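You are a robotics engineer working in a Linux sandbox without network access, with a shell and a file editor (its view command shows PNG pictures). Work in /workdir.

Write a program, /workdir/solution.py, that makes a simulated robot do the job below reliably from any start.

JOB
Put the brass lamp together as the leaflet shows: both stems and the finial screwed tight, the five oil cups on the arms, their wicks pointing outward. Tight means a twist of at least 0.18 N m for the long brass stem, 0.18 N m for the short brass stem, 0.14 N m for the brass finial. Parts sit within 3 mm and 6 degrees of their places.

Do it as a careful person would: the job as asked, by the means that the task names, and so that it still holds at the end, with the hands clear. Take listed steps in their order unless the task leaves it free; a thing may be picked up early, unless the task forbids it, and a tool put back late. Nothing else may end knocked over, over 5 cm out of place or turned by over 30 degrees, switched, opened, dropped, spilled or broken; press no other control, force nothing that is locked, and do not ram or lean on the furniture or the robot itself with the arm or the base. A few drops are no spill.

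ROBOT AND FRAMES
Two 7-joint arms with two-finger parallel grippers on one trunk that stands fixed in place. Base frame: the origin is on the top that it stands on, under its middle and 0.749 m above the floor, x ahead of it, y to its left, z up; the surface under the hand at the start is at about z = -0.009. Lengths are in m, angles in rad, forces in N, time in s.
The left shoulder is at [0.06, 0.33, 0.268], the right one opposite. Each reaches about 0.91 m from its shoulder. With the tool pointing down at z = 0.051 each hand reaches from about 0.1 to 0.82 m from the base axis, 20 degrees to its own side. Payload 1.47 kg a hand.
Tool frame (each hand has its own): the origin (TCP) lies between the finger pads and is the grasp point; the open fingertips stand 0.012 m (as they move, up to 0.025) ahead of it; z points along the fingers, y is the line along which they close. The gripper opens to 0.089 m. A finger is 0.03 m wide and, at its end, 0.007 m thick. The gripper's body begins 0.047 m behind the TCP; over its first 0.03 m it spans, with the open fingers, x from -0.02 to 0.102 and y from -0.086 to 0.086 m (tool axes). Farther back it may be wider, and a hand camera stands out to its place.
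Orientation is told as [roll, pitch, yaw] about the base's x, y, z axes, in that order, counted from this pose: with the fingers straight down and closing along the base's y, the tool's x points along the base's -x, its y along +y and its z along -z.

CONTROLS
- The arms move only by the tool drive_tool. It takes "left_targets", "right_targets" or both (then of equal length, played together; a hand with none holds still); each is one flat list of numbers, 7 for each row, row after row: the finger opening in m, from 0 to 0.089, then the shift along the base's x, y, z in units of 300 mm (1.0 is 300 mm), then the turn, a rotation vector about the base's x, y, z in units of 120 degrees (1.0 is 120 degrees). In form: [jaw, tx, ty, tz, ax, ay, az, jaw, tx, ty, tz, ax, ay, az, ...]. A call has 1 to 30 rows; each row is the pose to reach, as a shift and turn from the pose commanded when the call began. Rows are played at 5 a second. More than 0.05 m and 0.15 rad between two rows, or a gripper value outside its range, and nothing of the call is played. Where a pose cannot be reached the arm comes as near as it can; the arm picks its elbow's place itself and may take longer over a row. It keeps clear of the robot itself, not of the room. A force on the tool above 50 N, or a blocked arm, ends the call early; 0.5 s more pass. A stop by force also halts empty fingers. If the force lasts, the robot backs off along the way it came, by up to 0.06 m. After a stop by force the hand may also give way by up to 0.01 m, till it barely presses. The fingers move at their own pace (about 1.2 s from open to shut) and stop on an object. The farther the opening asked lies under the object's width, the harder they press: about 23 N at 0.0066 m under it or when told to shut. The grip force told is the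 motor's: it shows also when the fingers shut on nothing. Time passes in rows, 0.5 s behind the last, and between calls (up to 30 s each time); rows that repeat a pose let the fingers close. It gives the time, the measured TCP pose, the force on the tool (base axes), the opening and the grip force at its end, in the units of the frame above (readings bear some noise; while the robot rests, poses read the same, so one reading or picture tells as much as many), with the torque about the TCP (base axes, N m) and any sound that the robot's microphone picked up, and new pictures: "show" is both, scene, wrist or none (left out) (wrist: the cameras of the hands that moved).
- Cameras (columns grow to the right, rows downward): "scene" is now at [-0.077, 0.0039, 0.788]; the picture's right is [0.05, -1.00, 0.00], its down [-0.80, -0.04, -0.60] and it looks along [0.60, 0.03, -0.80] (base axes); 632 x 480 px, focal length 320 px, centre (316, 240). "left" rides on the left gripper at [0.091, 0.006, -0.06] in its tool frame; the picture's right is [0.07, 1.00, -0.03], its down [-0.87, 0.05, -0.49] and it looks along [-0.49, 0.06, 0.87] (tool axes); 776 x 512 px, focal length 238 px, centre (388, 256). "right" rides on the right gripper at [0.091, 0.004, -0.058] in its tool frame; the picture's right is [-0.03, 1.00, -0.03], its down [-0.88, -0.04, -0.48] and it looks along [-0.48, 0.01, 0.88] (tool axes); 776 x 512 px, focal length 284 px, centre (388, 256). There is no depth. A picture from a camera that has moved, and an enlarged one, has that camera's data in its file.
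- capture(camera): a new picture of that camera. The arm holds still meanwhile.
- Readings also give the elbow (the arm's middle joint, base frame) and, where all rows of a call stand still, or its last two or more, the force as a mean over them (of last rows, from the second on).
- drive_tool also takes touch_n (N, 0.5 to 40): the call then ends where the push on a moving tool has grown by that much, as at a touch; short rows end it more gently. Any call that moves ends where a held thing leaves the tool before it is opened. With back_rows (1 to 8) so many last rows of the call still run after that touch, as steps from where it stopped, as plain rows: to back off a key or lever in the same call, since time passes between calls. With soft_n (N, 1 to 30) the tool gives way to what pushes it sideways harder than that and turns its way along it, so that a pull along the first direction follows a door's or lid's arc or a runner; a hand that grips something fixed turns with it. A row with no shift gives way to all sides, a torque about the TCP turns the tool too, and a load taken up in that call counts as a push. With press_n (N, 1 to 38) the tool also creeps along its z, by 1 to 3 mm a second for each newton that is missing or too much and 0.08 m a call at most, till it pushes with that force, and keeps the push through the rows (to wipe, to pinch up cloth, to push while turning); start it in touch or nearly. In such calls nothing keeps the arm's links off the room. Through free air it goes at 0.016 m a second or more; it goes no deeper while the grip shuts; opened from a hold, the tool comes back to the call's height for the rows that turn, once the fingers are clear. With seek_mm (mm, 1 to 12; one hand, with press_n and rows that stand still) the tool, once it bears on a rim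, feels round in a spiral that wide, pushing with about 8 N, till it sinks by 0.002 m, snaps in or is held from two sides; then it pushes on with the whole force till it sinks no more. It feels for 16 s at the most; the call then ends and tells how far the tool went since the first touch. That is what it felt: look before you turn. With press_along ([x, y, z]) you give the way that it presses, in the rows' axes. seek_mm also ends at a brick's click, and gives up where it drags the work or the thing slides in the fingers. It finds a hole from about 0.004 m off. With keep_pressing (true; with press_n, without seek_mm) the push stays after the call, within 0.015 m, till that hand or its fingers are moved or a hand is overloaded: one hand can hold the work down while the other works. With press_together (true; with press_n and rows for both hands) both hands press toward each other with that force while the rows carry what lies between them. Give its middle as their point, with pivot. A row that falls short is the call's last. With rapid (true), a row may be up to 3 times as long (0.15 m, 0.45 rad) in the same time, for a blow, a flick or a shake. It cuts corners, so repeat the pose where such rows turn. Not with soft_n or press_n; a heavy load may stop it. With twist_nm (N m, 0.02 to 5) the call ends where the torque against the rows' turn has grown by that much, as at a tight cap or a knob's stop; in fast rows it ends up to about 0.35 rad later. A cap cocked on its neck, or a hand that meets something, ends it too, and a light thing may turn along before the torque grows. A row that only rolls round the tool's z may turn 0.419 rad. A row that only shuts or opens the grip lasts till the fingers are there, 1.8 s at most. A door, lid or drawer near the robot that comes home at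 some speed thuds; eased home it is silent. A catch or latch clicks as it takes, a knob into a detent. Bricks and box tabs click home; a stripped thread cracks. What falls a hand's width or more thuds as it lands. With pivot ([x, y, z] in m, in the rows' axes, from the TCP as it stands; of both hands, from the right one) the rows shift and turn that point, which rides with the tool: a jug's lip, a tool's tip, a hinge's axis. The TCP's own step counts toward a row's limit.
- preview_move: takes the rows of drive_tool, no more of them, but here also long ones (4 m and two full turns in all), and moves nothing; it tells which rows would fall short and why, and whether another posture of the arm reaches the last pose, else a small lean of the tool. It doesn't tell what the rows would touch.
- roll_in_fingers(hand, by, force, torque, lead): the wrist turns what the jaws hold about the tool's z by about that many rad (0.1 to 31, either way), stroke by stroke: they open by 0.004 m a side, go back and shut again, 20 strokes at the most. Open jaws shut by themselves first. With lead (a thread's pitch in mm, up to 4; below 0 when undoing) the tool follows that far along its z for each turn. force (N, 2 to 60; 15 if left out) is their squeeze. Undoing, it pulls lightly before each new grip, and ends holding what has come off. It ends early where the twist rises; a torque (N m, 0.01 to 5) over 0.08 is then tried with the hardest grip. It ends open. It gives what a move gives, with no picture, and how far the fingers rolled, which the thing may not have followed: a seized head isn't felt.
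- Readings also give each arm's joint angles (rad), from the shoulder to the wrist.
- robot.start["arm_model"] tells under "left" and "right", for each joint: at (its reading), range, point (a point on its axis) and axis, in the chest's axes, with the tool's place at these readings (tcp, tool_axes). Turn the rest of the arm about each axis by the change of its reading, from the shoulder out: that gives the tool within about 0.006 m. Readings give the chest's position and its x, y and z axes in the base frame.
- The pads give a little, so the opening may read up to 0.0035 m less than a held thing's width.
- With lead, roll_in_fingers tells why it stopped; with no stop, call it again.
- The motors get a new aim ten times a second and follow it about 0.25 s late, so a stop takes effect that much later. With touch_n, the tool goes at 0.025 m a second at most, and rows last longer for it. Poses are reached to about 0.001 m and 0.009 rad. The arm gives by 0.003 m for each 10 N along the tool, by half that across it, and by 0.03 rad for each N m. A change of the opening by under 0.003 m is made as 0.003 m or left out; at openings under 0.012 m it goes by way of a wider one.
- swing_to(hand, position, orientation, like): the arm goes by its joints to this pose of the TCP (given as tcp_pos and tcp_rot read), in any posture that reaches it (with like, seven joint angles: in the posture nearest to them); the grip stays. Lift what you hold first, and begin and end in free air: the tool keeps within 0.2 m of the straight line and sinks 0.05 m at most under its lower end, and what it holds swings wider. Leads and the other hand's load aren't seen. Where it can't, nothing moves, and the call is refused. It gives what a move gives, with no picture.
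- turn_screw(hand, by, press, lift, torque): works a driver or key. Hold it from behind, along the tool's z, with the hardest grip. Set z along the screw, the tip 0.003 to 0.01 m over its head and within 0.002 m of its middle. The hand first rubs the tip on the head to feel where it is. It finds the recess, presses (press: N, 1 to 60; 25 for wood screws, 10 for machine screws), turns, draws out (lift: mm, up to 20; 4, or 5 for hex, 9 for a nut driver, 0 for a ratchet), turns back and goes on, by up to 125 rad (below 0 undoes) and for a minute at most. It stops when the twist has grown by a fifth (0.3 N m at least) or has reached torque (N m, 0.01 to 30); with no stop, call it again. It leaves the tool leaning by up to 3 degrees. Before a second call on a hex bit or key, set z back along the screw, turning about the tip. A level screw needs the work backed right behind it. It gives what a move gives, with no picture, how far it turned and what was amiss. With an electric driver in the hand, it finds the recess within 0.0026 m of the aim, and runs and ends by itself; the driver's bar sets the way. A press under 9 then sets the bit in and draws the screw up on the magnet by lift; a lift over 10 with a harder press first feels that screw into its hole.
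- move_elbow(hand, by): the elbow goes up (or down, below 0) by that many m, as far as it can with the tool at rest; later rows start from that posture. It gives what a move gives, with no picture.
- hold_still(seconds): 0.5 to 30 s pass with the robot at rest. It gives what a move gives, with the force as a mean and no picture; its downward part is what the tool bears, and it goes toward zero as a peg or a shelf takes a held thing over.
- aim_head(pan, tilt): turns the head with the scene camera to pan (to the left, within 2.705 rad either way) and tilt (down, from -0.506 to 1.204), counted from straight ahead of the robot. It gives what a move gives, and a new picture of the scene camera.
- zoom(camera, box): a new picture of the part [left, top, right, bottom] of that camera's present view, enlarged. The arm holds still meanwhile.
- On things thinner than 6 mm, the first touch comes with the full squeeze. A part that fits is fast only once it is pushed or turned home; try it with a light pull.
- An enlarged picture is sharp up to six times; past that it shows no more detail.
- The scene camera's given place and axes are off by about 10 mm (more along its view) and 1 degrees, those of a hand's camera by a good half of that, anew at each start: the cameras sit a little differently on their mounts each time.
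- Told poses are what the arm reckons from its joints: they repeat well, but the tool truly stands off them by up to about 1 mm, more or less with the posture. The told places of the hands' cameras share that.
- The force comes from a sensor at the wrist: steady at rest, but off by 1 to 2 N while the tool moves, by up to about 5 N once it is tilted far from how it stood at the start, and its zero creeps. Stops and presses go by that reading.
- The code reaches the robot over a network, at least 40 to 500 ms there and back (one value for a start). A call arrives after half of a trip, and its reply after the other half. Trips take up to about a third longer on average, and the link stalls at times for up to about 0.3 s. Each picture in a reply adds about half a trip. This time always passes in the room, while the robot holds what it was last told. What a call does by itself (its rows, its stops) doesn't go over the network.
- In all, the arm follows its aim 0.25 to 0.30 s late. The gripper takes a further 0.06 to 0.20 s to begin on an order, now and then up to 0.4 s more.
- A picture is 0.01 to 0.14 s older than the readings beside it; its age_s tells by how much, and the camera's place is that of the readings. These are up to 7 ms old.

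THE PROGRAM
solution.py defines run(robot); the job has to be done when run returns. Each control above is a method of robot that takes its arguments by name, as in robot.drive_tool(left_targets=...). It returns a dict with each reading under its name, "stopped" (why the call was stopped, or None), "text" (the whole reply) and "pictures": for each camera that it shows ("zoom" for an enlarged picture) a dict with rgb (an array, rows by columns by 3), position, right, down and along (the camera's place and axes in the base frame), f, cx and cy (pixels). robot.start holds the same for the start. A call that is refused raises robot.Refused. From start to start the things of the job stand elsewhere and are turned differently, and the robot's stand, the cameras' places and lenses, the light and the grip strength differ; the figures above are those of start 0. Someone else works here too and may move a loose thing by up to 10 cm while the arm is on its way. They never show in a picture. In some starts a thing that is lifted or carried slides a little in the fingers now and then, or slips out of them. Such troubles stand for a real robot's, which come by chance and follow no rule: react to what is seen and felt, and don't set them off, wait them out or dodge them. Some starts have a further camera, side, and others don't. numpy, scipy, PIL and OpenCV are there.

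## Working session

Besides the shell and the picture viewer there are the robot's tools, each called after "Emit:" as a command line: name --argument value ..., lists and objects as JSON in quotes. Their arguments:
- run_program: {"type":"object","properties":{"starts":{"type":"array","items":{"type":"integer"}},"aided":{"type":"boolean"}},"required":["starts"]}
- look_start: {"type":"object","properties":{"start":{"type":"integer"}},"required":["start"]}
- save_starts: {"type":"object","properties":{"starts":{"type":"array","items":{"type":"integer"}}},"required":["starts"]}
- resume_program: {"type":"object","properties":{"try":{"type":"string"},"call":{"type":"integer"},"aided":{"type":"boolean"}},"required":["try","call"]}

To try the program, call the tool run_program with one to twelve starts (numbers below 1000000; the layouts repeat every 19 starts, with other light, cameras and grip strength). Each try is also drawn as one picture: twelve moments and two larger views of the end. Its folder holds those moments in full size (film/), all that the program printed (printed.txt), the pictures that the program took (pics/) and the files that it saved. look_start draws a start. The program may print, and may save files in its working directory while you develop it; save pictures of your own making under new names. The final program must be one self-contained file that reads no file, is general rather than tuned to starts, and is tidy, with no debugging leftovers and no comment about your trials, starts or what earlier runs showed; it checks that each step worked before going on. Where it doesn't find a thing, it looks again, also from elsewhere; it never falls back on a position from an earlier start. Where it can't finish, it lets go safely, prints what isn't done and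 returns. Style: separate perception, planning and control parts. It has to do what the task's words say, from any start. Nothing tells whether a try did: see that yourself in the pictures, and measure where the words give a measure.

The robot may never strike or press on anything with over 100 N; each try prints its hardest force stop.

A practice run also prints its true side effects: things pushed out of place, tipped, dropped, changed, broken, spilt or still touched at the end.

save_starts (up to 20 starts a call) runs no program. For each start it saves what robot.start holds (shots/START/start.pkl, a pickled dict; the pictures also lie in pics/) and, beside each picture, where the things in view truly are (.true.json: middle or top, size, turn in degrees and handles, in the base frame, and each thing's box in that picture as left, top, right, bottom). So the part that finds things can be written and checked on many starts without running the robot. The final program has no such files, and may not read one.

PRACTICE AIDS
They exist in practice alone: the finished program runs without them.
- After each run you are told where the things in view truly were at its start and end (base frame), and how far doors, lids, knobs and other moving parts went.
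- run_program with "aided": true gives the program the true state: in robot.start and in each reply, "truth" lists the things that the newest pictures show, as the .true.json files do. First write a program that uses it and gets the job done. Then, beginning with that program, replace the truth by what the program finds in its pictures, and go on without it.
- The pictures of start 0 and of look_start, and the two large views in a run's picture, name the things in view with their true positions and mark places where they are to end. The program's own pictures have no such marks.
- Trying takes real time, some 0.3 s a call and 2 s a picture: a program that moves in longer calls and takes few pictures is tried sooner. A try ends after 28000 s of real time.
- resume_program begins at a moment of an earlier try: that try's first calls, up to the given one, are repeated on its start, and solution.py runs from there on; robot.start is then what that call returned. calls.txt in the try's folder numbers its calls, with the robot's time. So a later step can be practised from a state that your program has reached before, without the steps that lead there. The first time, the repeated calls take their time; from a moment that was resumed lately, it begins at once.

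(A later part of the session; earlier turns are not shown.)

View /workdir/tmp/v.png

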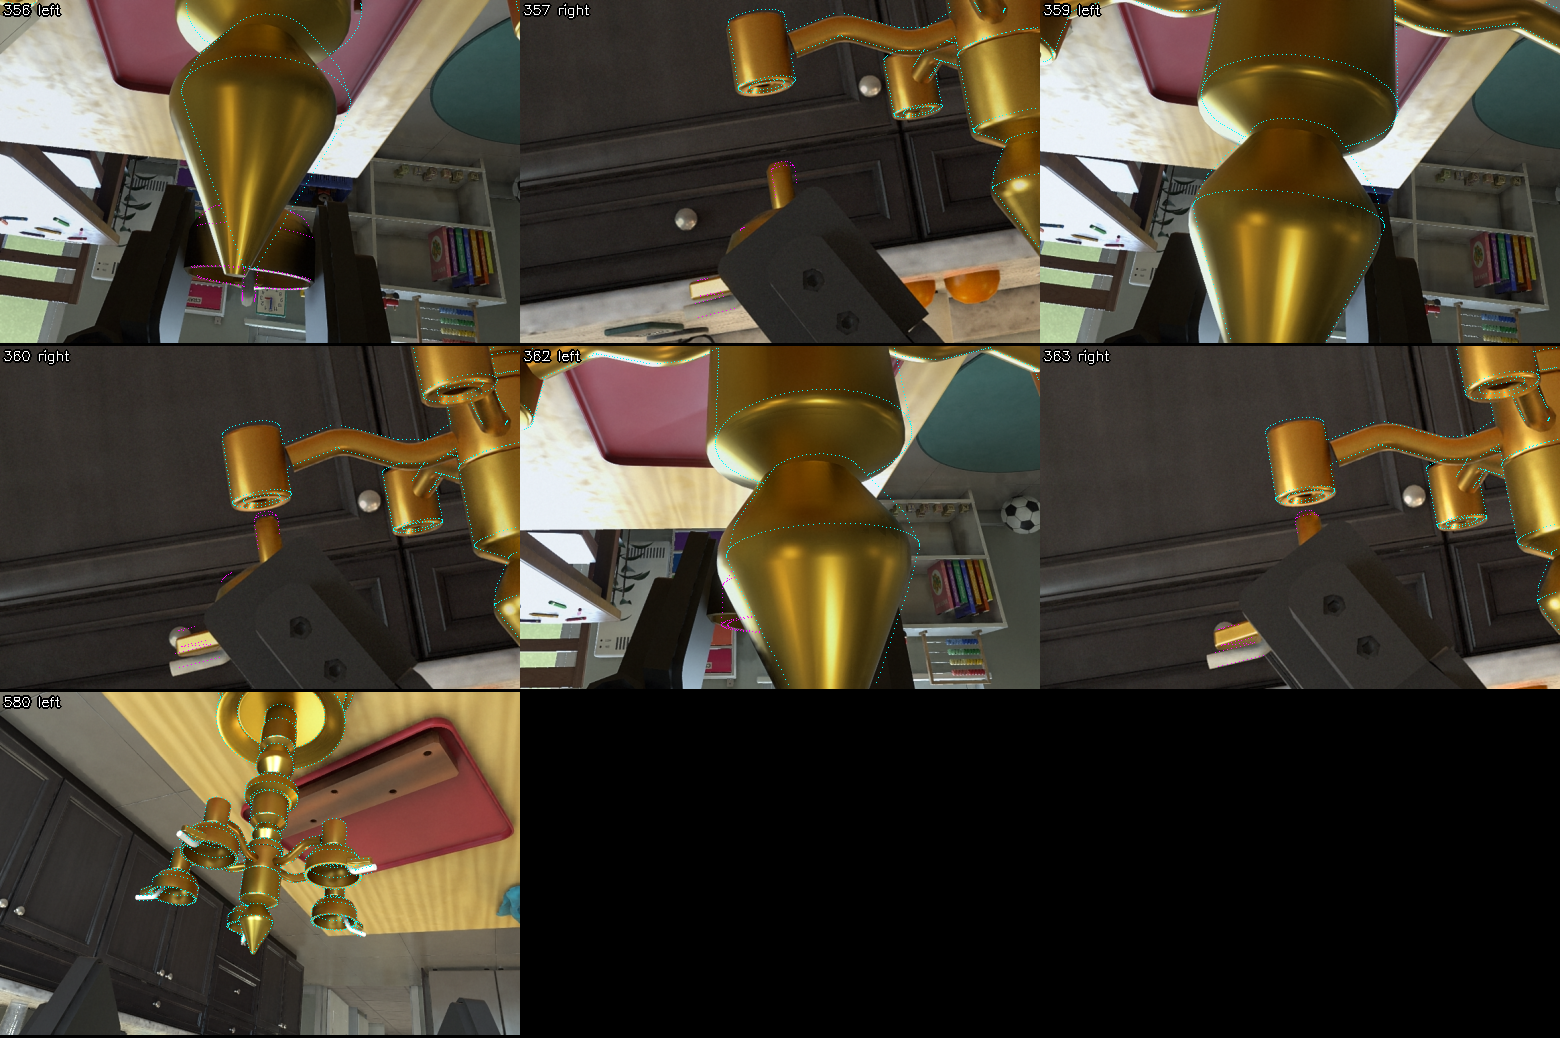

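```bash
cd /workdir && wc -l src/*.py && cat src/00_head.py src/10_shapes.py
```

```text
   122 src/00_head.py
   354 src/10_shapes.py
   237 src/20_fit.py
    87 src/30_world.py
   293 src/32_find.py
    58 src/34_track.py
   197 src/40_plan.py
   259 src/42_grasp.py
   149 src/50_control.py
   344 src/60_job.py
  2100 total
"""Puts the five-wick brass lamp together with two arms.

The file has five parts:
  shapes      what the lamp's parts, the trays, the leaflet and the hands look like
  perception  finds these shapes in the hand cameras' pictures and fits them to the edges
  planning    arm kinematics, clearances, paths and grasps
  control     the calls to the robot
  job         the steps of the leaflet, each with its checks and its second tries
Lengths are in metres; the drawings of the shapes are in millimetres.
"""
import contextlib
import itertools
from collections import Counter
from dataclasses import dataclass
from functools import cached_property, lru_cache

import cv2
import numpy as np
from scipy import ndimage, optimize

MM = 0.001
UP = np.array([0.0, 0.0, 1.0])
HANDS = ("left", "right")
FINGERS_DOWN = np.diag([-1.0, 1.0, -1.0])
CHANCE = np.random.default_rng(0)


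class Setback(Exception):
    """A step did not come off and may be tried anew."""


def norm(v):
    return np.linalg.norm(v, axis=-1)


def unit(v):
    v = np.asarray(v, float)
    return v / np.maximum(norm(v), 1e-12)[..., None]


def turn(vector):
    """The rotation matrix of a rotation vector."""
    return cv2.Rodrigues(np.asarray(vector, float))[0]


def turn_vector(matrix):
    return cv2.Rodrigues(matrix)[0].ravel()


def turn_y(angle):
    return turn([0.0, angle, 0.0])


def turn_z(angle):
    return turn([0.0, 0.0, angle])


def angle_between(a, b):
    return np.arctan2(norm(np.cross(a, b)), np.dot(a, b))


def turn_onto(a, b):
    """The least rotation that takes direction a to direction b."""
    return turn(unit(np.cross(a, b)) * angle_between(a, b))


def turn_between(a, b):
    """The rotation vector that takes the axes of pose a to those of pose b."""
    return turn_vector(b.R @ a.R.T)


def level(v):
    return v * np.array([1.0, 1.0, 0.0])


def heading(v):
    return np.arctan2(v[1], v[0])


def wrap(angle):
    return (angle + np.pi) % (2 * np.pi) - np.pi


def circle(count):
    return np.arange(count) * 2 * np.pi / count


class Pose:
    """A rigid placement: axes R (as columns) and origin p."""

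    def __init__(self, R=None, p=(0.0, 0.0, 0.0)):
        self.R = np.eye(3) if R is None else np.array(R, float)
        self.p = np.array(p, float)

    def __matmul__(self, other):
        return Pose(self.R @ other.R, self.R @ other.p + self.p)

    def inverse(self):
        return Pose(self.R.T, -self.p @ self.R)

    def out(self, points):
        return np.asarray(points) @ self.R.T + self.p

    def into(self, points):
        return (np.asarray(points) - self.p) @ self.R

    def shifted(self, shift):
        return Pose(self.R, self.p + shift)

    def turned(self, R, about):
        return Pose(R @ self.R, R @ (self.p - about) + about)

    def backed(self, distance):
        return self.shifted(-distance * self.z)

    @property
    def z(self):
        return self.R[:, 2]

    @property
    def tilt(self):
        return float(np.arccos(np.clip(self.R[2, 2], -1, 1)))
# ======================================================================================
# Shapes
# ======================================================================================
# A solid tells the signed distance of points from it, points on its skin, which points it hides
# from an eye, and its outline as seen from there: rows of a point, the direction across the edge
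# (outward on a silhouette) and a sign: 1 on a silhouette of brass, 0 on any other edge.


def segment_distance(points, a, b):
    along = np.clip((points - a) @ (b - a) / ((b - a) @ (b - a)), 0, 1)
    return norm(points - a - along[..., None] * (b - a))


def spaced(a, b, spacing):
    """Evenly spread points between a and b."""
    count = max(1, round(norm(b - a) / spacing))
    return a + np.outer((np.arange(count) + 0.5) / count, b - a)


def outline_rows(points, across, sign):
    rows = np.empty((len(points), 7))
    rows[:, :3], rows[:, 3:6], rows[:, 6] = points, across, sign
    return rows


def revolve(r, z, angles):
    return np.stack(np.broadcast_arrays(r * np.cos(angles), r * np.sin(angles), z), -1)


class Lathe:
    """A turned brass solid; its profile of (radius, height) runs counter-clockwise."""

    CELL, MARGIN, CREASE = 0.2 * MM, 15 * MM, np.radians(29)
    brass = True

    def __init__(self, *profile):
        self.profile = np.array(profile, float) * MM
        steps = unit(np.diff(self.profile, axis=0))
        self.normals = np.stack([steps[:, 1], -steps[:, 0]], 1)
        low, high = self.profile[:, 1].min(), self.profile[:, 1].max()
        self.centre = np.array([0, 0, (low + high) / 2])
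        self.radius = norm(self.profile - self.centre[1:]).max()
        self.corner = np.array([0, low - self.MARGIN])

    @cached_property
    def _field(self):
        cells = (self.profile - self.corner) / self.CELL
        size = (cells.max(0) + self.MARGIN / self.CELL).astype(int)
        inside = np.zeros(size[::-1], np.uint8)
        cv2.fillPoly(inside, [np.round(cells * 16).astype(np.int32)], 1, shift=4)
        outer = cv2.distanceTransform(1 - inside, cv2.DIST_L2, cv2.DIST_MASK_PRECISE)
        inner = cv2.distanceTransform(inside, cv2.DIST_L2, cv2.DIST_MASK_PRECISE)
        return (outer - inner + inside) * self.CELL

    def distance(self, points):
        r = np.hypot(points[..., 0], points[..., 1]) / self.CELL + 0.5
        z = (points[..., 2] - self.corner[1]) / self.CELL + 0.5
        row, column = z.clip(0, self._field.shape[0] - 1), r.clip(0, self._field.shape[1] - 1)
        beyond = np.hypot(z - row, r - column) * self.CELL
        return self._field[row.astype(int), column.astype(int)] + beyond

    def skin(self, spacing):
        rings = [self.profile] + [spaced(a, b, spacing) for a, b in itertools.pairwise(self.profile)
                                  if norm(b - a) > spacing]
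        return np.vstack([revolve(r, z, circle(int(2 * np.pi * r / spacing) + 1))
                          for r, z in np.vstack(rings)])

    def hides(self, points, eye, _margin):
        (r0, z0), (dr, dz) = self.profile[:-1].T, np.diff(self.profile, axis=0).T
        rays = eye - points
        rise = np.where(np.abs(rays[:, 2:]) < 1e-6, 1e-6, rays[:, 2:])
        t0, dt = (z0 - points[:, 2:]) / rise, dz / rise
        x0, y0 = points[:, :1] + t0 * rays[:, :1], points[:, 1:2] + t0 * rays[:, 1:2]
        dx, dy = dt * rays[:, :1], dt * rays[:, 1:2]
        a, b, c = dx * dx + dy * dy - dr * dr, x0 * dx + y0 * dy - r0 * dr, x0 * x0 + y0 * y0 - r0 * r0
        square = b * b - a * c
        share = (np.multiply.outer((-1, 1), np.sqrt(np.abs(square))) - b) / (a + 1e-20)
        ahead = (t0 + share * dt) * norm(rays)[:, None] > 0.5 * MM
        return ((square > 0) & (share >= 0) & (share <= 1) & ahead).any((0, 2))

    def outline(self, eye, spacing):
        reach, bearing = np.hypot(eye[0], eye[1]) + 1e-9, heading(eye)
        rows = []
        for (a, b), (nr, nz) in zip(itertools.pairwise(self.profile), self.normals):
            offset = nr * a[0] - nz * (eye[2] - a[1])
            if nr > 0 and abs(offset) < nr * reach:
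                r, z = spaced(a, b, spacing).T
                for side in (-1, 1):
                    angle = bearing + side * np.arccos(offset / (nr * reach))
                    rows.append(outline_rows(revolve(r, z, angle), revolve(nr, nz, angle), 1))
        counts = (2 * np.pi * self.profile[1:-1, 0] / spacing).astype(int) + 1
        ring = np.repeat(np.arange(len(counts)), counts)
        angles = np.concatenate([circle(count) for count in counts])
        points = revolve(*self.profile[ring + 1].T, angles)
        before, after = (revolve(*self.normals[ring + i].T, angles) for i in (0, 1))
        facing = [((eye - points) * normal).sum(1) > 0 for normal in (before, after)]
        convex = (np.cross(after, before) * revolve(1, 0, angles + np.pi / 2)).sum(1) > 0
        silhouette = (facing[0] != facing[1]) & convex
        crease = facing[0] & facing[1] & ((before * after).sum(1) < np.cos(self.CREASE))
        across = unit(np.cross(revolve(1, 0, angles + np.pi / 2), eye - points))
        across *= np.sign((across * (before + after)).sum(1) + 1e-12)[:, None]
        rows.append(outline_rows(points, across, silhouette)[silhouette | crease])
        return np.vstack(rows)


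class Rod:
    """A round rod along a line with bends."""

    def __init__(self, thickness, *line, brass=True):
        self.half, self.line, self.brass = thickness * MM / 2, np.array(line, float) * MM, brass
        self.centre = (self.line.min(0) + self.line.max(0)) / 2
        self.radius = norm(self.line - self.centre).max() + self.half

    def distance(self, points):
        pieces = [segment_distance(points, a, b) for a, b in itertools.pairwise(self.line)]
        return np.min(pieces, 0) - self.half

    def skin(self, spacing):
        points = []
        for a, b in itertools.pairwise(self.line):
            ring = revolve(self.half, 0, circle(int(2 * np.pi * self.half / spacing) + 3))
            middle = np.vstack([a, spaced(a, b, spacing), b])
            points.append((middle[:, None] + ring @ turn_onto(UP, b - a).T).reshape(-1, 3))
        return np.vstack(points)

    def hides(self, points, eye, margin):
        rays, hidden = unit(eye - points), np.zeros(len(points), bool)
        for a, b in itertools.pairwise(self.line):
            aside = b - a - (rays @ (b - a))[:, None] * rays
            share = (((points - a) * aside).sum(1) / ((aside ** 2).sum(1) + 1e-12)).clip(0, 1)
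            ahead = ((a + np.outer(share, b - a) - points) * rays).sum(1).clip(0)
            hidden |= segment_distance(points + ahead[:, None] * rays, a, b) < self.half + margin
        return hidden

    def outline(self, eye, spacing):
        rows = []
        for a, b in itertools.pairwise(self.line):
            middle, side = spaced(a, b, spacing), unit(np.cross(b - a, eye - a))
            rows += [outline_rows(middle + self.half * way, way, self.brass) for way in (side, -side)]
        return np.vstack(rows)


class Block:
    """A box, given by its spans along x, y and z."""

    brass = False

    def __init__(self, x, y, z):
        self.spans = np.sort(np.array([x, y, z], float)) * MM
        self.centre, self.half = self.spans.mean(1), np.ptp(self.spans, axis=1) / 2
        self.radius = norm(self.half)

    def distance(self, points):
        over = np.abs(points - self.centre) - self.half
        return norm(np.maximum(over, 0)) + np.minimum(over.max(-1), 0)

    def skin(self, spacing):
        ticks = [np.linspace(a, b, int((b - a) / spacing) + 2) for a, b in self.spans]
        points = np.stack(np.meshgrid(*ticks), -1).reshape(-1, 3)
        return points[self.distance(points) > -1e-9]

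    def hides(self, points, eye, margin):
        walls = self.centre + np.multiply.outer((-1, 1), self.half + margin)
        crossings = (walls[:, None] - points) / (eye - points + 1e-12)
        return crossings.min(0).max(1).clip(0) < crossings.max(0).min(1).clip(max=1)

    def outline(self, eye, spacing):
        rows, axes = [np.empty((0, 7))], np.eye(3)
        for i, s, t in itertools.product(range(3), (-1, 1), (-1, 1)):
            first, second = s * axes[i - 1], t * axes[i - 2]
            middle = self.centre + (first + second) * self.half
            if (first @ (eye - middle) > 0) != (second @ (eye - middle) > 0):
                points = spaced(middle - axes[i] * self.half, middle + axes[i] * self.half, spacing)
                across = unit(np.cross(axes[i], eye - middle))
                rows.append(outline_rows(points, across * np.sign(across @ (first + second)), 0))
        return np.vstack(rows)


class Shape:
    """Solids, each at its place. A piece is a solid or a shape, alone or paired with a pose."""

    def __init__(self, *pieces):
        self.solids = []
        for piece in pieces:
            piece, pose = piece if isinstance(piece, tuple) else (piece, Pose())
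            inner = piece.solids if isinstance(piece, Shape) else [(piece, Pose())]
            self.solids += [(solid, pose @ place) for solid, place in inner]
        self.round = all(isinstance(solid, Lathe) for solid, _ in self.solids)
        self.brass = self.solids[0][0].brass

    def distance(self, points):
        return np.min([solid.distance(pose.into(points)) for solid, pose in self.solids], 0)

    @lru_cache(None)
    def skin(self, spacing, brass=None):
        """Points on the solids: on all, or only on those that are, or are not, of brass."""
        return np.vstack([np.empty((0, 3))] + [pose.out(solid.skin(spacing)) for solid, pose in self.solids
                                               if brass in (None, solid.brass)])

    @cached_property
    def centre(self):
        points = self.skin(10 * MM)
        return (points.min(0) + points.max(0)) / 2

    @cached_property
    def radius(self):
        return norm(self.skin(10 * MM) - self.centre).max()

    def hides(self, points, eye, margin):
        """Which of the points have this shape, grown by the margin, between them and the eye."""
        return np.any([solid.hides(pose.into(points), pose.into(eye), margin)
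                       for solid, pose in self.solids], 0)

    def outline(self, eye, spacing):
        rows = []
        for solid, pose in self.solids:
            own = solid.outline(pose.into(eye), spacing)
            rows.append(outline_rows(pose.out(own[:, :3]), own[:, 3:6] @ pose.R.T, own[:, 6]))
        rows = np.vstack(rows)
        return rows[~self.hides(rows[:, :3] + 0.02 * MM * rows[:, 3:6], eye, -0.25 * MM)]


ARM_PLACES = [Pose(turn_z(angle), revolve(62.9 * MM, 0, angle)) for angle in circle(5)]
SOCKET = Lathe((0, 0), (7.4, 0), (7.4, 17.8), (4.6, 17.8), (3.3, 16.4), (3.3, 5), (0, 5))
ARM = Rod(5.9, (-51, 0, 9.2), (-43, 0, 12.7), (-35, 0, 11.5), (-21, 0, 4.9), (-7, 0, 7.9))
NUT = (0, 14), (4.2, 14), (4.2, 1), (5.3, 0)
SHAPES = {
    "foot": Shape(Lathe((0, 0), (65, 0), (65, 4.6), (59, 7), (57.4, 12.2), (40, 18.1), (23.9, 26.7),
                        (16.3, 34.6), (18, 38.1), (14.3, 42.5), (3.6, 42.5), (3.6, 73.7), (2.7, 75), (0, 75))),
    "dish": Shape(Lathe((4.3, 0), (41.4, 0), (56.8, 11.6), (56.8, 13.2), (52, 11), (39.4, 2.3),
                        (14.1, 2.3), (14.1, 20), (4.3, 20), (4.3, 0))),
    "long stem": Shape(Lathe(*NUT, (15.1, 0), (15.1, 20.3), (10.3, 24.4), (15.6, 37.2), (15.6, 42.6),
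                             (9.4, 55), (14.1, 57.9), (14.1, 63.3), (3.6, 63.3), (3.6, 88.2), (2.7, 89.5),
                             (0, 89.5))),
    "collar": Shape(Lathe((4.3, 0), (16.3, 0), (21.2, 3.4), (21.2, 10.5), (16.2, 14), (4.3, 14), (4.3, 0))),
    "short stem": Shape(Lathe(*NUT, (14.1, 0), (14.1, 20.1), (8.7, 25.4), (11.3, 31.9), (8.9, 38.7),
                              (13, 41.8), (13, 46.9), (3.6, 46.9), (3.6, 75.9), (2.7, 77.2), (0, 77.2))),
    "wheel": Shape(Lathe((4.3, 0), (13.1, 0), (13.1, 17.9), (4.3, 17.9), (4.3, 0)),
                   *[(Shape(ARM, SOCKET), place) for place in ARM_PLACES]),
    "finial": Shape(Lathe(*NUT, (13.4, 0), (13.4, 19.9), (5.9, 24.2), (10.6, 31.5), (11.6, 35.2),
                          (9.7, 39.4), (0.7, 57), (0, 57))),
    "cup": Shape(Lathe((0, 0), (1.8, 0), (2.9, 1.3), (2.9, 10.9), (13, 15.3), (16.7, 20.8), (16.7, 30),
                       (15.3, 30), (15.3, 22.5), (12.1, 16.9), (0, 16.9)),
                 Rod(3.9, (15.2, -5.4, 27.5), (25.5, 0, 27.5), (15.2, 5.4, 27.5)),
                 Rod(3.5, (-2.9, 0, 19.3), (8.5, 0, 22.5), (14.9, 0, 31.8), (27, 0, 32.8), brass=False)),
}
PEG = 10.9 * MM
TRAY_HULL = Shape(Block((-120, 120), (-140, 140), (4, 15)))
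TRAY = Shape(Block((-114, 114), (-134, 134), (0, 4)),
             *[Block((side * 114, side * 122), (-142, 142), (0, 15)) for side in (-1, 1)],
             *[Block((-122, 122), (side * 134, side * 142), (0, 15)) for side in (-1, 1)])
RACK = Shape(Block((-107, -44), (-128, 128), (4, 20)))
PEGS = Shape(*[Rod(6, (76, y, 4), (76, y, 12), brass=False) for y in (45, -25, -96)])
LEAFLET = Shape((Block((-2, 0), (-210, 210), (0, 305)), Pose(turn_y(np.radians(-30)))))
LEAFLET_STAND = Shape(LEAFLET, *[Block((-193, -0.58 * z), (-210, 210), (0, z)) for z in (70, 140, 210)])
UNSEEN = Shape(Block((0, 800), (-700, 700), (0, 100)), Block((0, 330), (-250, 350), (0, 265)))


def fingertip_reach(gap):
    """How far the fingertips stand ahead of the TCP: the fingers swing on links."""
    return np.sqrt((55 * MM) ** 2 - (gap / 2 - 8.9 * MM) ** 2) - 30 * MM


@lru_cache(None)
def finger_shape(gap):
    inner, tip = gap / 2 / MM, fingertip_reach(gap) / MM
    return Shape(*[Block((-15, 15), (side * inner, side * (inner + 7)), (tip - 37, tip))
                   for side in (-1, 1)])


@lru_cache(None)
def jaw_shape(gap):
    """The fingers with their links and the palm, in the tool frame."""
    inner, tip = gap / 2 / MM, fingertip_reach(gap) / MM
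    pieces = [finger_shape(gap), Block((-25, 25), (-52, 52), (-80, -46))]
    for side in (-1, 1):
        pieces += [Block((-10, 10), (side * inner, side * (inner + 13)), (tip - 45, tip - 10)),
                   Block((-15, 15), (side * (inner + 1), side * (inner + 18)), (-47, tip - 38)),
                   Rod(17, (0, side * (inner + 11), tip - 48),
                       (0, side * (45 + 0.76 * inner), -41 - 0.54 * inner), (0, side * 42, -80))]
    return Shape(*pieces)


PALM = 46 * MM
WRIST = Shape(Block((-37, 37), (-52, 52), (-160, -80)), Block((-56, -37), (-18, 18), (-121, -80)),
              Block((75, 111), (-16, 22), (-99, -62)), Rod(16, (37, 0, -122), (84, 3, -89)))


@lru_cache(None)
def hand_skin(gap, spacing):
    return np.vstack([finger_shape(gap).skin(spacing), jaw_shape(gap).skin(2 * spacing),
                      WRIST.skin(3 * spacing)])


@dataclass(eq=False)
class Body:
    """A shape at its place and size, with how well the pictures bear that out (0 to 1)."""

    name: str
    shape: Shape
    pose: Pose
    scale: float = 1.0
    support: float = 0.0

    def at(self, pose):
        return Body(self.name, self.shape, pose, self.scale)

    def point(self, local):
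        return self.pose.out(np.asarray(local) * self.scale)

    def local(self, points):
        return self.pose.into(points) / self.scale

    def distance(self, points):
        return self.shape.distance(self.local(points)) * self.scale

    def skin(self, spacing):
        return self.point(self.shape.skin(spacing))

    @property
    def centre(self):
        return self.point(self.shape.centre)

    @property
    def radius(self):
        return self.shape.radius * self.scale

    @property
    def lowest(self):
        return self.skin(3 * MM)[:, 2].min()


@dataclass(eq=False)
class Seat:
    """A part's place in the lamp. The part meets the stud or socket of its host at the height entry
    above that place. One that is screwed on has the twist that makes it tight."""

    name: str
    pose: Pose
    host: str = ""
    entry: float = 0.0
    twist: float = 0.0


SEATS = [Seat("foot", Pose()),
         Seat("dish", Pose(p=42.5 * MM * UP), "foot", 32.5 * MM),
         Seat("long stem", Pose(p=62.5 * MM * UP), "foot", 12.5 * MM, twist=0.18),
         Seat("collar", Pose(p=125.8 * MM * UP), "long stem", 26.2 * MM),
         Seat("short stem", Pose(p=139.8 * MM * UP), "long stem", 12.2 * MM, twist=0.18),
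         Seat("wheel", Pose(p=186.7 * MM * UP), "short stem", 30.3 * MM),
         Seat("finial", Pose(p=204.6 * MM * UP), "short stem", 12.4 * MM, twist=0.14),
         *[Seat("cup", place.shifted(193.6 * MM * UP), "wheel", PEG) for place in ARM_PLACES]]
SEAT_OF = {seat.name: seat for seat in SEATS}
PITCH, THREAD = 1.25 * MM, 2.5 * MM
```

```bash
cd /workdir && cat src/20_fit.py src/30_world.py
```

```text
# ======================================================================================
# Perception
# ======================================================================================


BRIGHT, YELLOW, RED = range(3)


def channels(rgb):
    """Brightness, yellowness and redness, as logarithms."""
    red, green, blue = np.moveaxis(np.log(rgb + 12), -1, 0)
    return np.stack([np.log(rgb.mean(-1) + 25), green - blue, red - green], -1)


class Lens:
    """What is learnt of a hand camera: how it sits off its told place, and the table's colour in it."""

    def __init__(self):
        self.mount, self.wood = Pose(), np.zeros(3, np.float32)


class View:
    """A picture of a hand camera. The blockers are the robot's hands as they stood."""

    COARSE = 6

    def __init__(self, picture, lens, blockers):
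        self.rgb, self.f = picture["rgb"], picture["f"]
        self.middle = np.array([picture["cx"], picture["cy"]]) - 0.5
        self.size = np.array(self.rgb.shape[1::-1])
        axes = np.stack([picture["right"], picture["down"], picture["along"]], 1)
        self.told = Pose(turn(turn_vector(axes)), picture["position"])
        self.lens, self.blockers = lens, blockers

    @property
    def camera(self):
        return self.told @ self.lens.mount

    @cached_property
    def levels(self):
        """The picture at full size and halved repeatedly."""
        levels = [cv2.GaussianBlur(self.rgb.astype(np.float32), (0, 0), 0.7)]
        for _ in range(3):
            levels.append(cv2.pyrDown(levels[-1]))
        return levels

    @cached_property
    def free(self):
        """A coarse mask of the picture: 1 where no hand is in the way."""
        pixels = np.indices(self.size // self.COARSE + 1).T * self.COARSE
        rays = np.dstack([(pixels.clip(3, self.size - 4) - self.middle) / self.f, np.ones(pixels.shape[:2])])
        seen = self.sees(self.camera.out(rays.reshape(-1, 3)))
        return cv2.erode(seen.reshape(rays.shape[:2]).astype(np.uint8), np.ones((3, 3)))

    def pixels(self, points, camera=None):
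        local = (camera or self.camera).into(points)
        return self.middle + self.f * local[..., :2] / np.maximum(local[..., 2:], MM)

    def holds(self, pixels, border=2):
        return ((pixels >= border) & (pixels < self.size - 1 - border)).all(-1)

    def sample(self, pixels, step=1.0):
        """The colours at a grid of pixels that lie about one step apart."""
        level = int(np.clip(np.log2(step) + 0.4, 0, 3))
        grid = (pixels / 2 ** level).clip(-1e4, 1e4).astype(np.float32)
        return cv2.remap(self.levels[level], grid, None, cv2.INTER_LINEAR, borderMode=cv2.BORDER_REPLICATE)

    def pixel_size(self, point):
        return self.camera.into(point)[2] / self.f

    def sees(self, points, others=(), camera=None):
        """Which points are in the picture, with no hand and none of the other bodies before them."""
        camera = camera or self.camera
        seen, rays = self.holds(self.pixels(points, camera)), unit(points - camera.p)
        for body in [*self.blockers, *others]:
            margin = 2 * MM if body in self.blockers else 0.3 * MM
            near = seen & (norm(np.cross(rays, body.centre - camera.p)) < body.radius + 3 * MM)
            if near.any():
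                seen[near] = ~body.shape.hides(body.local(points[near]), body.local(camera.p), margin)
        return seen


def behind(points, eye):
    return points + 0.2 * unit(points - eye)


class Edges:
    """The edges that a picture shows across a body's expected outline, up to a reach from it.
    At a long reach only the rim between the brass and its ground counts."""

    STEPS = 9

    def __init__(self, body, view, camera, others, reach):
        self.body, self.view = body, view
        self.grain = max(view.pixel_size(body.centre), 0.12 * MM)
        spacing = max(1.5 * self.grain, body.radius / 40, reach / 3)
        eye = body.local(camera.p)
        rows = body.shape.outline(eye, spacing)
        coarse = reach > 6.5 * MM and body.shape.brass
        if coarse:
            rows = rows[~body.shape.hides(behind(rows[:, :3] + MM * rows[:, 3:6], eye), eye, 0)]
        rows = rows[view.sees(body.point(rows[:, :3]), others, camera)]
        self.local, self.count = rows[:, :3], len(rows)
        if not self.count:
            return
        points = body.point(self.local)
        self.start = view.pixels(points, camera)
        along = np.cross(rows[:, 3:6] @ body.pose.R.T, unit(points - camera.p))
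        along = unit(view.pixels(points + 0.1 * MM * along, camera) - self.start)
        self.across = along[:, ::-1] * [-1, 1]
        self.pixel = view.pixel_size(body.centre)
        self.step = max(0.8 * self.grain, reach / self.STEPS) / self.pixel
        offsets = np.arange(-self.STEPS - 2, self.STEPS + 3) * self.step
        line = self.start[:, None] + offsets[:, None] * self.across[:, None]
        lines = np.array([view.sample(line + side * self.step * along[:, None], self.step)
                          for side in (-1.5, 0, 1.5)])
        # Taken on a faded copy, the logarithms don't pull a blurred edge to its dark side.
        fade = 1 if coarse else 0.1
        left, middle, right = channels(fade * lines + (1 - fade) * lines[1].mean(1, keepdims=True)) / fade
        mean = (left + middle + right) / 3
        slope, drift = mean[:, 2:] - mean[:, :-2], (right - left)[:, 1:-1] / 1.5
        slope[..., YELLOW] *= 1 - 0.7 * rows[:, 6:] * np.sign(slope[..., YELLOW])
        if coarse:
            slope, drift = slope * (0, 0.5, 0), drift * (0, 0.5, 0)
        height = norm(slope)
        low, peak, high = height[:, :-2], height[:, 1:-1], height[:, 2:]
        clear = np.maximum(peak - 1.2 * norm(drift)[:, 1:-1] - 0.01, 0) * (peak > low) * (peak >= high)
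        self.strength = clear ** 2 / (clear ** 2 + 0.1 ** 2)
        between = (high - low) / np.maximum(2 * (2 * peak - low - high), 1e-6)
        self.offsets = offsets[2:-2] + between.clip(-0.5, 0.5) * self.step

    def misfit(self, camera, blur):
        """For each outline point: its place, the way across its edge, how far the picture's edge
        lies that way, and how sure that is."""
        points = self.body.point(self.local)
        moved = ((self.view.pixels(points, camera) - self.start) * self.across).sum(1)
        apart = self.offsets - moved[:, None]
        weights = self.strength * np.exp(-0.5 * (apart / max(blur, 0.8 * self.grain) * self.pixel) ** 2)
        apart = (weights ** 2 * apart).sum(1) / ((weights ** 2).sum(1) + 1e-12)
        local = camera.into(points)
        slope = np.column_stack([self.across, -(self.across * local[:, :2]).sum(1) / local[:, 2]])
        apart *= local[:, 2] / self.view.f / norm(slope)
        return points, unit(slope) @ camera.R.T, apart, weights.max(1)


FREE = (10 * MM, 10 * MM, 10 * MM, 0.3, 0.3, 0.3)
RESTING = (10 * MM, 10 * MM, 4 * MM, 0.2, 0.2, 0.3)
UPRIGHT = (10 * MM, 10 * MM, 10 * MM, 0.002, 0.002, 0.2)
SLIDING = (10 * MM, 10 * MM, 0.05 * MM, 1e-4, 1e-4, 0.2)
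KNOWN = (3 * MM, 3 * MM, 0.05 * MM, 0.02, 0.02, 0.2)
HELD = (1.5 * MM, 1.5 * MM, 1.5 * MM, 0.1, 0.1, 0.1)
NEARLY_FIXED = (0.5 * MM, 0.5 * MM, 0.05 * MM, 1e-4, 1e-4, 0.002)


class Fit:
    """Moves bodies till their outlines lie on the edges in some views.

    Each body comes with the doubt in its pose: three shifts and three turns about the base's axes.
    Each view may shift a little, since an arm knows its place only so well. With calibrate, the
    cameras' mounts and the size of the brass parts are fitted too."""

    VIEW_DOUBT, MOUNT_DOUBT, SCALE_DOUBT = 0.5 * MM, (6 * MM,) * 3 + (0.012,) * 3, 0.05

    def __init__(self, doubts, views, others=(), calibrate=False):
        self.bodies, self.views, self.others = list(doubts), views, list(others)
        self.first = [(body.pose, body.centre, body.scale) for body in self.bodies]
        self.first_mounts, self.calibrate = {view.lens: view.lens.mount for view in views}, calibrate
        shared = np.r_[self.SCALE_DOUBT, self.MOUNT_DOUBT * 2] * (1 if calibrate else 1e-4)
        self.prior = np.concatenate([shared, *doubts.values(), [self.VIEW_DOUBT] * 3 * len(views)]) ** -2.0
        self.x = np.zeros(len(self.prior))

    def _mount_slots(self, lens):
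        return 1 + 6 * list(self.first_mounts).index(lens) + np.arange(6)

    def _body_slots(self, body):
        return 13 + 6 * self.bodies.index(body) + np.arange(6)

    def _view_slots(self, view):
        return 13 + 6 * len(self.bodies) + 3 * self.views.index(view) + np.arange(3)

    def _camera(self, view):
        return view.camera.shifted(self.x[self._view_slots(view)])

    def _apply(self):
        for lens, mount in self.first_mounts.items() if self.calibrate else ():
            change = self.x[self._mount_slots(lens)]
            lens.mount = mount @ Pose(turn(change[3:]), change[:3])
        for body, (pose, centre, scale) in zip(self.bodies, self.first):
            change = self.x[self._body_slots(body)]
            R = turn(change[3:])
            R = turn_onto(pose.z, R @ pose.z) if body.shape.round else R
            body.pose = pose.turned(R, centre).shifted(change[:3])
            body.scale = scale * (1 + self.x[0] * body.shape.brass)

    def _find_edges(self, reach):
        found = []
        for body, view in itertools.product(self.bodies, self.views):
            camera = self._camera(view)
            if not view.holds(view.pixels(body.centre), -body.radius / abs(view.pixel_size(body.centre))):
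                continue
            others = [other for other in self.bodies + self.others if other is not body and
                      segment_distance(other.centre, body.centre, camera.p) < body.radius + other.radius]
            found.append(Edges(body, view, camera, others, reach))
        return [edges for edges in found if edges.count > 8]

    def _improve(self, blur):
        matrix, vector = np.diag(self.prior), -self.prior * self.x
        for edges in self.edges:
            body, camera = edges.body, self._camera(edges.view)
            points, way, apart, weight = edges.misfit(camera, blur)
            rows = np.column_stack([
                (way * (points - body.pose.p)).sum(1) * body.shape.brass,
                -way @ camera.R, -np.cross(points - camera.p, way) @ camera.R,
                way, np.cross(points - body.centre, way), -way])
            slots = np.r_[0, self._mount_slots(edges.view.lens), self._body_slots(body),
                          self._view_slots(edges.view)]
            weighted = rows.T * weight / (edges.grain ** 2 + blur ** 2)
            matrix[np.ix_(slots, slots)] += weighted @ rows
            vector[slots] += weighted @ apart
        self.x += np.linalg.solve(matrix, vector)
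        self._apply()

    def run(self, *reaches):
        """Fits in rounds, each looking for edges within its reach (in millimetres)."""
        for reach in np.multiply(reaches, MM):
            self.edges = self._find_edges(reach)
            for share in (0.5, 0.45, 0.4, 0.33, 0.27, 0.2, 0.2):
                self._improve(share * reach)
        for body in self.bodies:
            body.support = self.support(body)
        return self

    def support(self, body, view=None):
        """The share of the body's visible outline that lies on an edge, in one view or in all."""
        weights = [edges.misfit(self._camera(edges.view), 0.5 * MM)[3] for edges in self.edges
                   if edges.body is body and view in (None, edges.view)]
        return float(sum(w.sum() for w in weights) / (sum(map(len, weights)) + 5))
@lru_cache(None)
def lamp_shape(seats):
    return Shape(*[(SHAPES[seat.name], seat.pose) for seat in seats])


class Lamp:
    """The lamp as far as it is built: the seats that are filled, and where it stands."""

    def __init__(self, foot):
        self.pose, self.scale, self.seats = Pose(p=foot.pose.p), foot.scale, SEATS[:1]
        self.first_place = foot.pose.p

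    def part(self, seat):
        """The part of a seat, in its place."""
        pose = self.pose @ Pose(seat.pose.R, seat.pose.p * self.scale)
        return Body(seat.name, SHAPES[seat.name], pose, self.scale)

    def parts(self, but=()):
        return [self.part(seat) for seat in self.seats if seat not in but]

    @property
    def whole(self):
        return Body("lamp", lamp_shape(tuple(self.seats)), self.pose, self.scale)

    @property
    def next_seats(self):
        """The free seats of the leaflet's next step."""
        free = [seat for seat in SEATS if seat not in self.seats]
        return [seat for seat in free if seat.name == free[0].name]

    def follow(self, part):
        """Puts the lamp where one of the parts on its axis has been seen."""
        self.pose = Pose(turn_z(heading(part.pose.R[:, 0])), part.pose.p - SEAT_OF[part.name].pose.p * self.scale)

    def bears(self, seat, part, rise=0.0):
        """Whether the part sits in the seat, or up to that rise above it."""
        place = self.part(seat).pose
        off, skew = part.pose.p - place.p, norm(turn_between(place, part.pose))
        straight = skew < np.radians(4) if seat.name == "cup" else part.pose.tilt < np.radians(4) or rise
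        return bool(straight) and norm(level(off)) < 2 * MM + rise / 6 and -3 * MM < off[2] < 2 * MM + rise


class World:
    """What is known of the table: its height, the things on it and the size of the parts."""

    FAR = 60 * MM

    def __init__(self):
        self.table, self.scale = 0.0, 0.97
        self.fixtures, self.loose, self.lamp = [Body("unseen", UNSEEN, Pose())], [], None

    @property
    def parts(self):
        return self.loose + (self.lamp.parts() if self.lamp else [])

    @property
    def bodies(self):
        return self.fixtures + self.parts

    @property
    def lacking(self):
        return Counter(seat.name for seat in SEATS) - Counter(body.name for body in self.parts)

    @property
    def wanted(self):
        """The loose parts for the next step: those on the lamp first, then from the lowest up."""
        parts = [part for part in self.loose if part.name == self.lamp.next_seats[0].name]
        return sorted(parts, key=lambda part: (part.centre[2] < self.table + 0.1, part.centre[2]))

    def room(self, points, radii=0.0, ignore=()):
        """The least distance of balls round the points from the table and the things, up to FAR."""
        radii = np.broadcast_to(radii, points.shape[:-1]).ravel()
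        points = points.reshape(-1, 3)
        room = min(self.FAR, (points[:, 2] - radii).min() - self.table)
        low, high = points.min(0), points.max(0)
        for body in self.bodies:
            centre, reach = body.centre, body.radius + max(room, 0) + radii.max()
            if body not in ignore and norm(centre.clip(low, high) - centre) < reach:
                near = norm(points - centre) < reach
                room = (body.distance(points[near]) - radii[near]).min(initial=room)
        return room

    def floor(self, point, radius=0.0):
        """The greatest height of the table and the trays on a circle round a point."""
        lines = level(point) + revolve(radius, self.table + np.arange(25)[:, None] * MM, circle(8))
        solid = [body.distance(lines) < 0.5 * MM for body in self.fixtures if body.name == "tray"]
        return np.max(lines[..., 2], where=np.any(solid, 0), initial=self.table)
```

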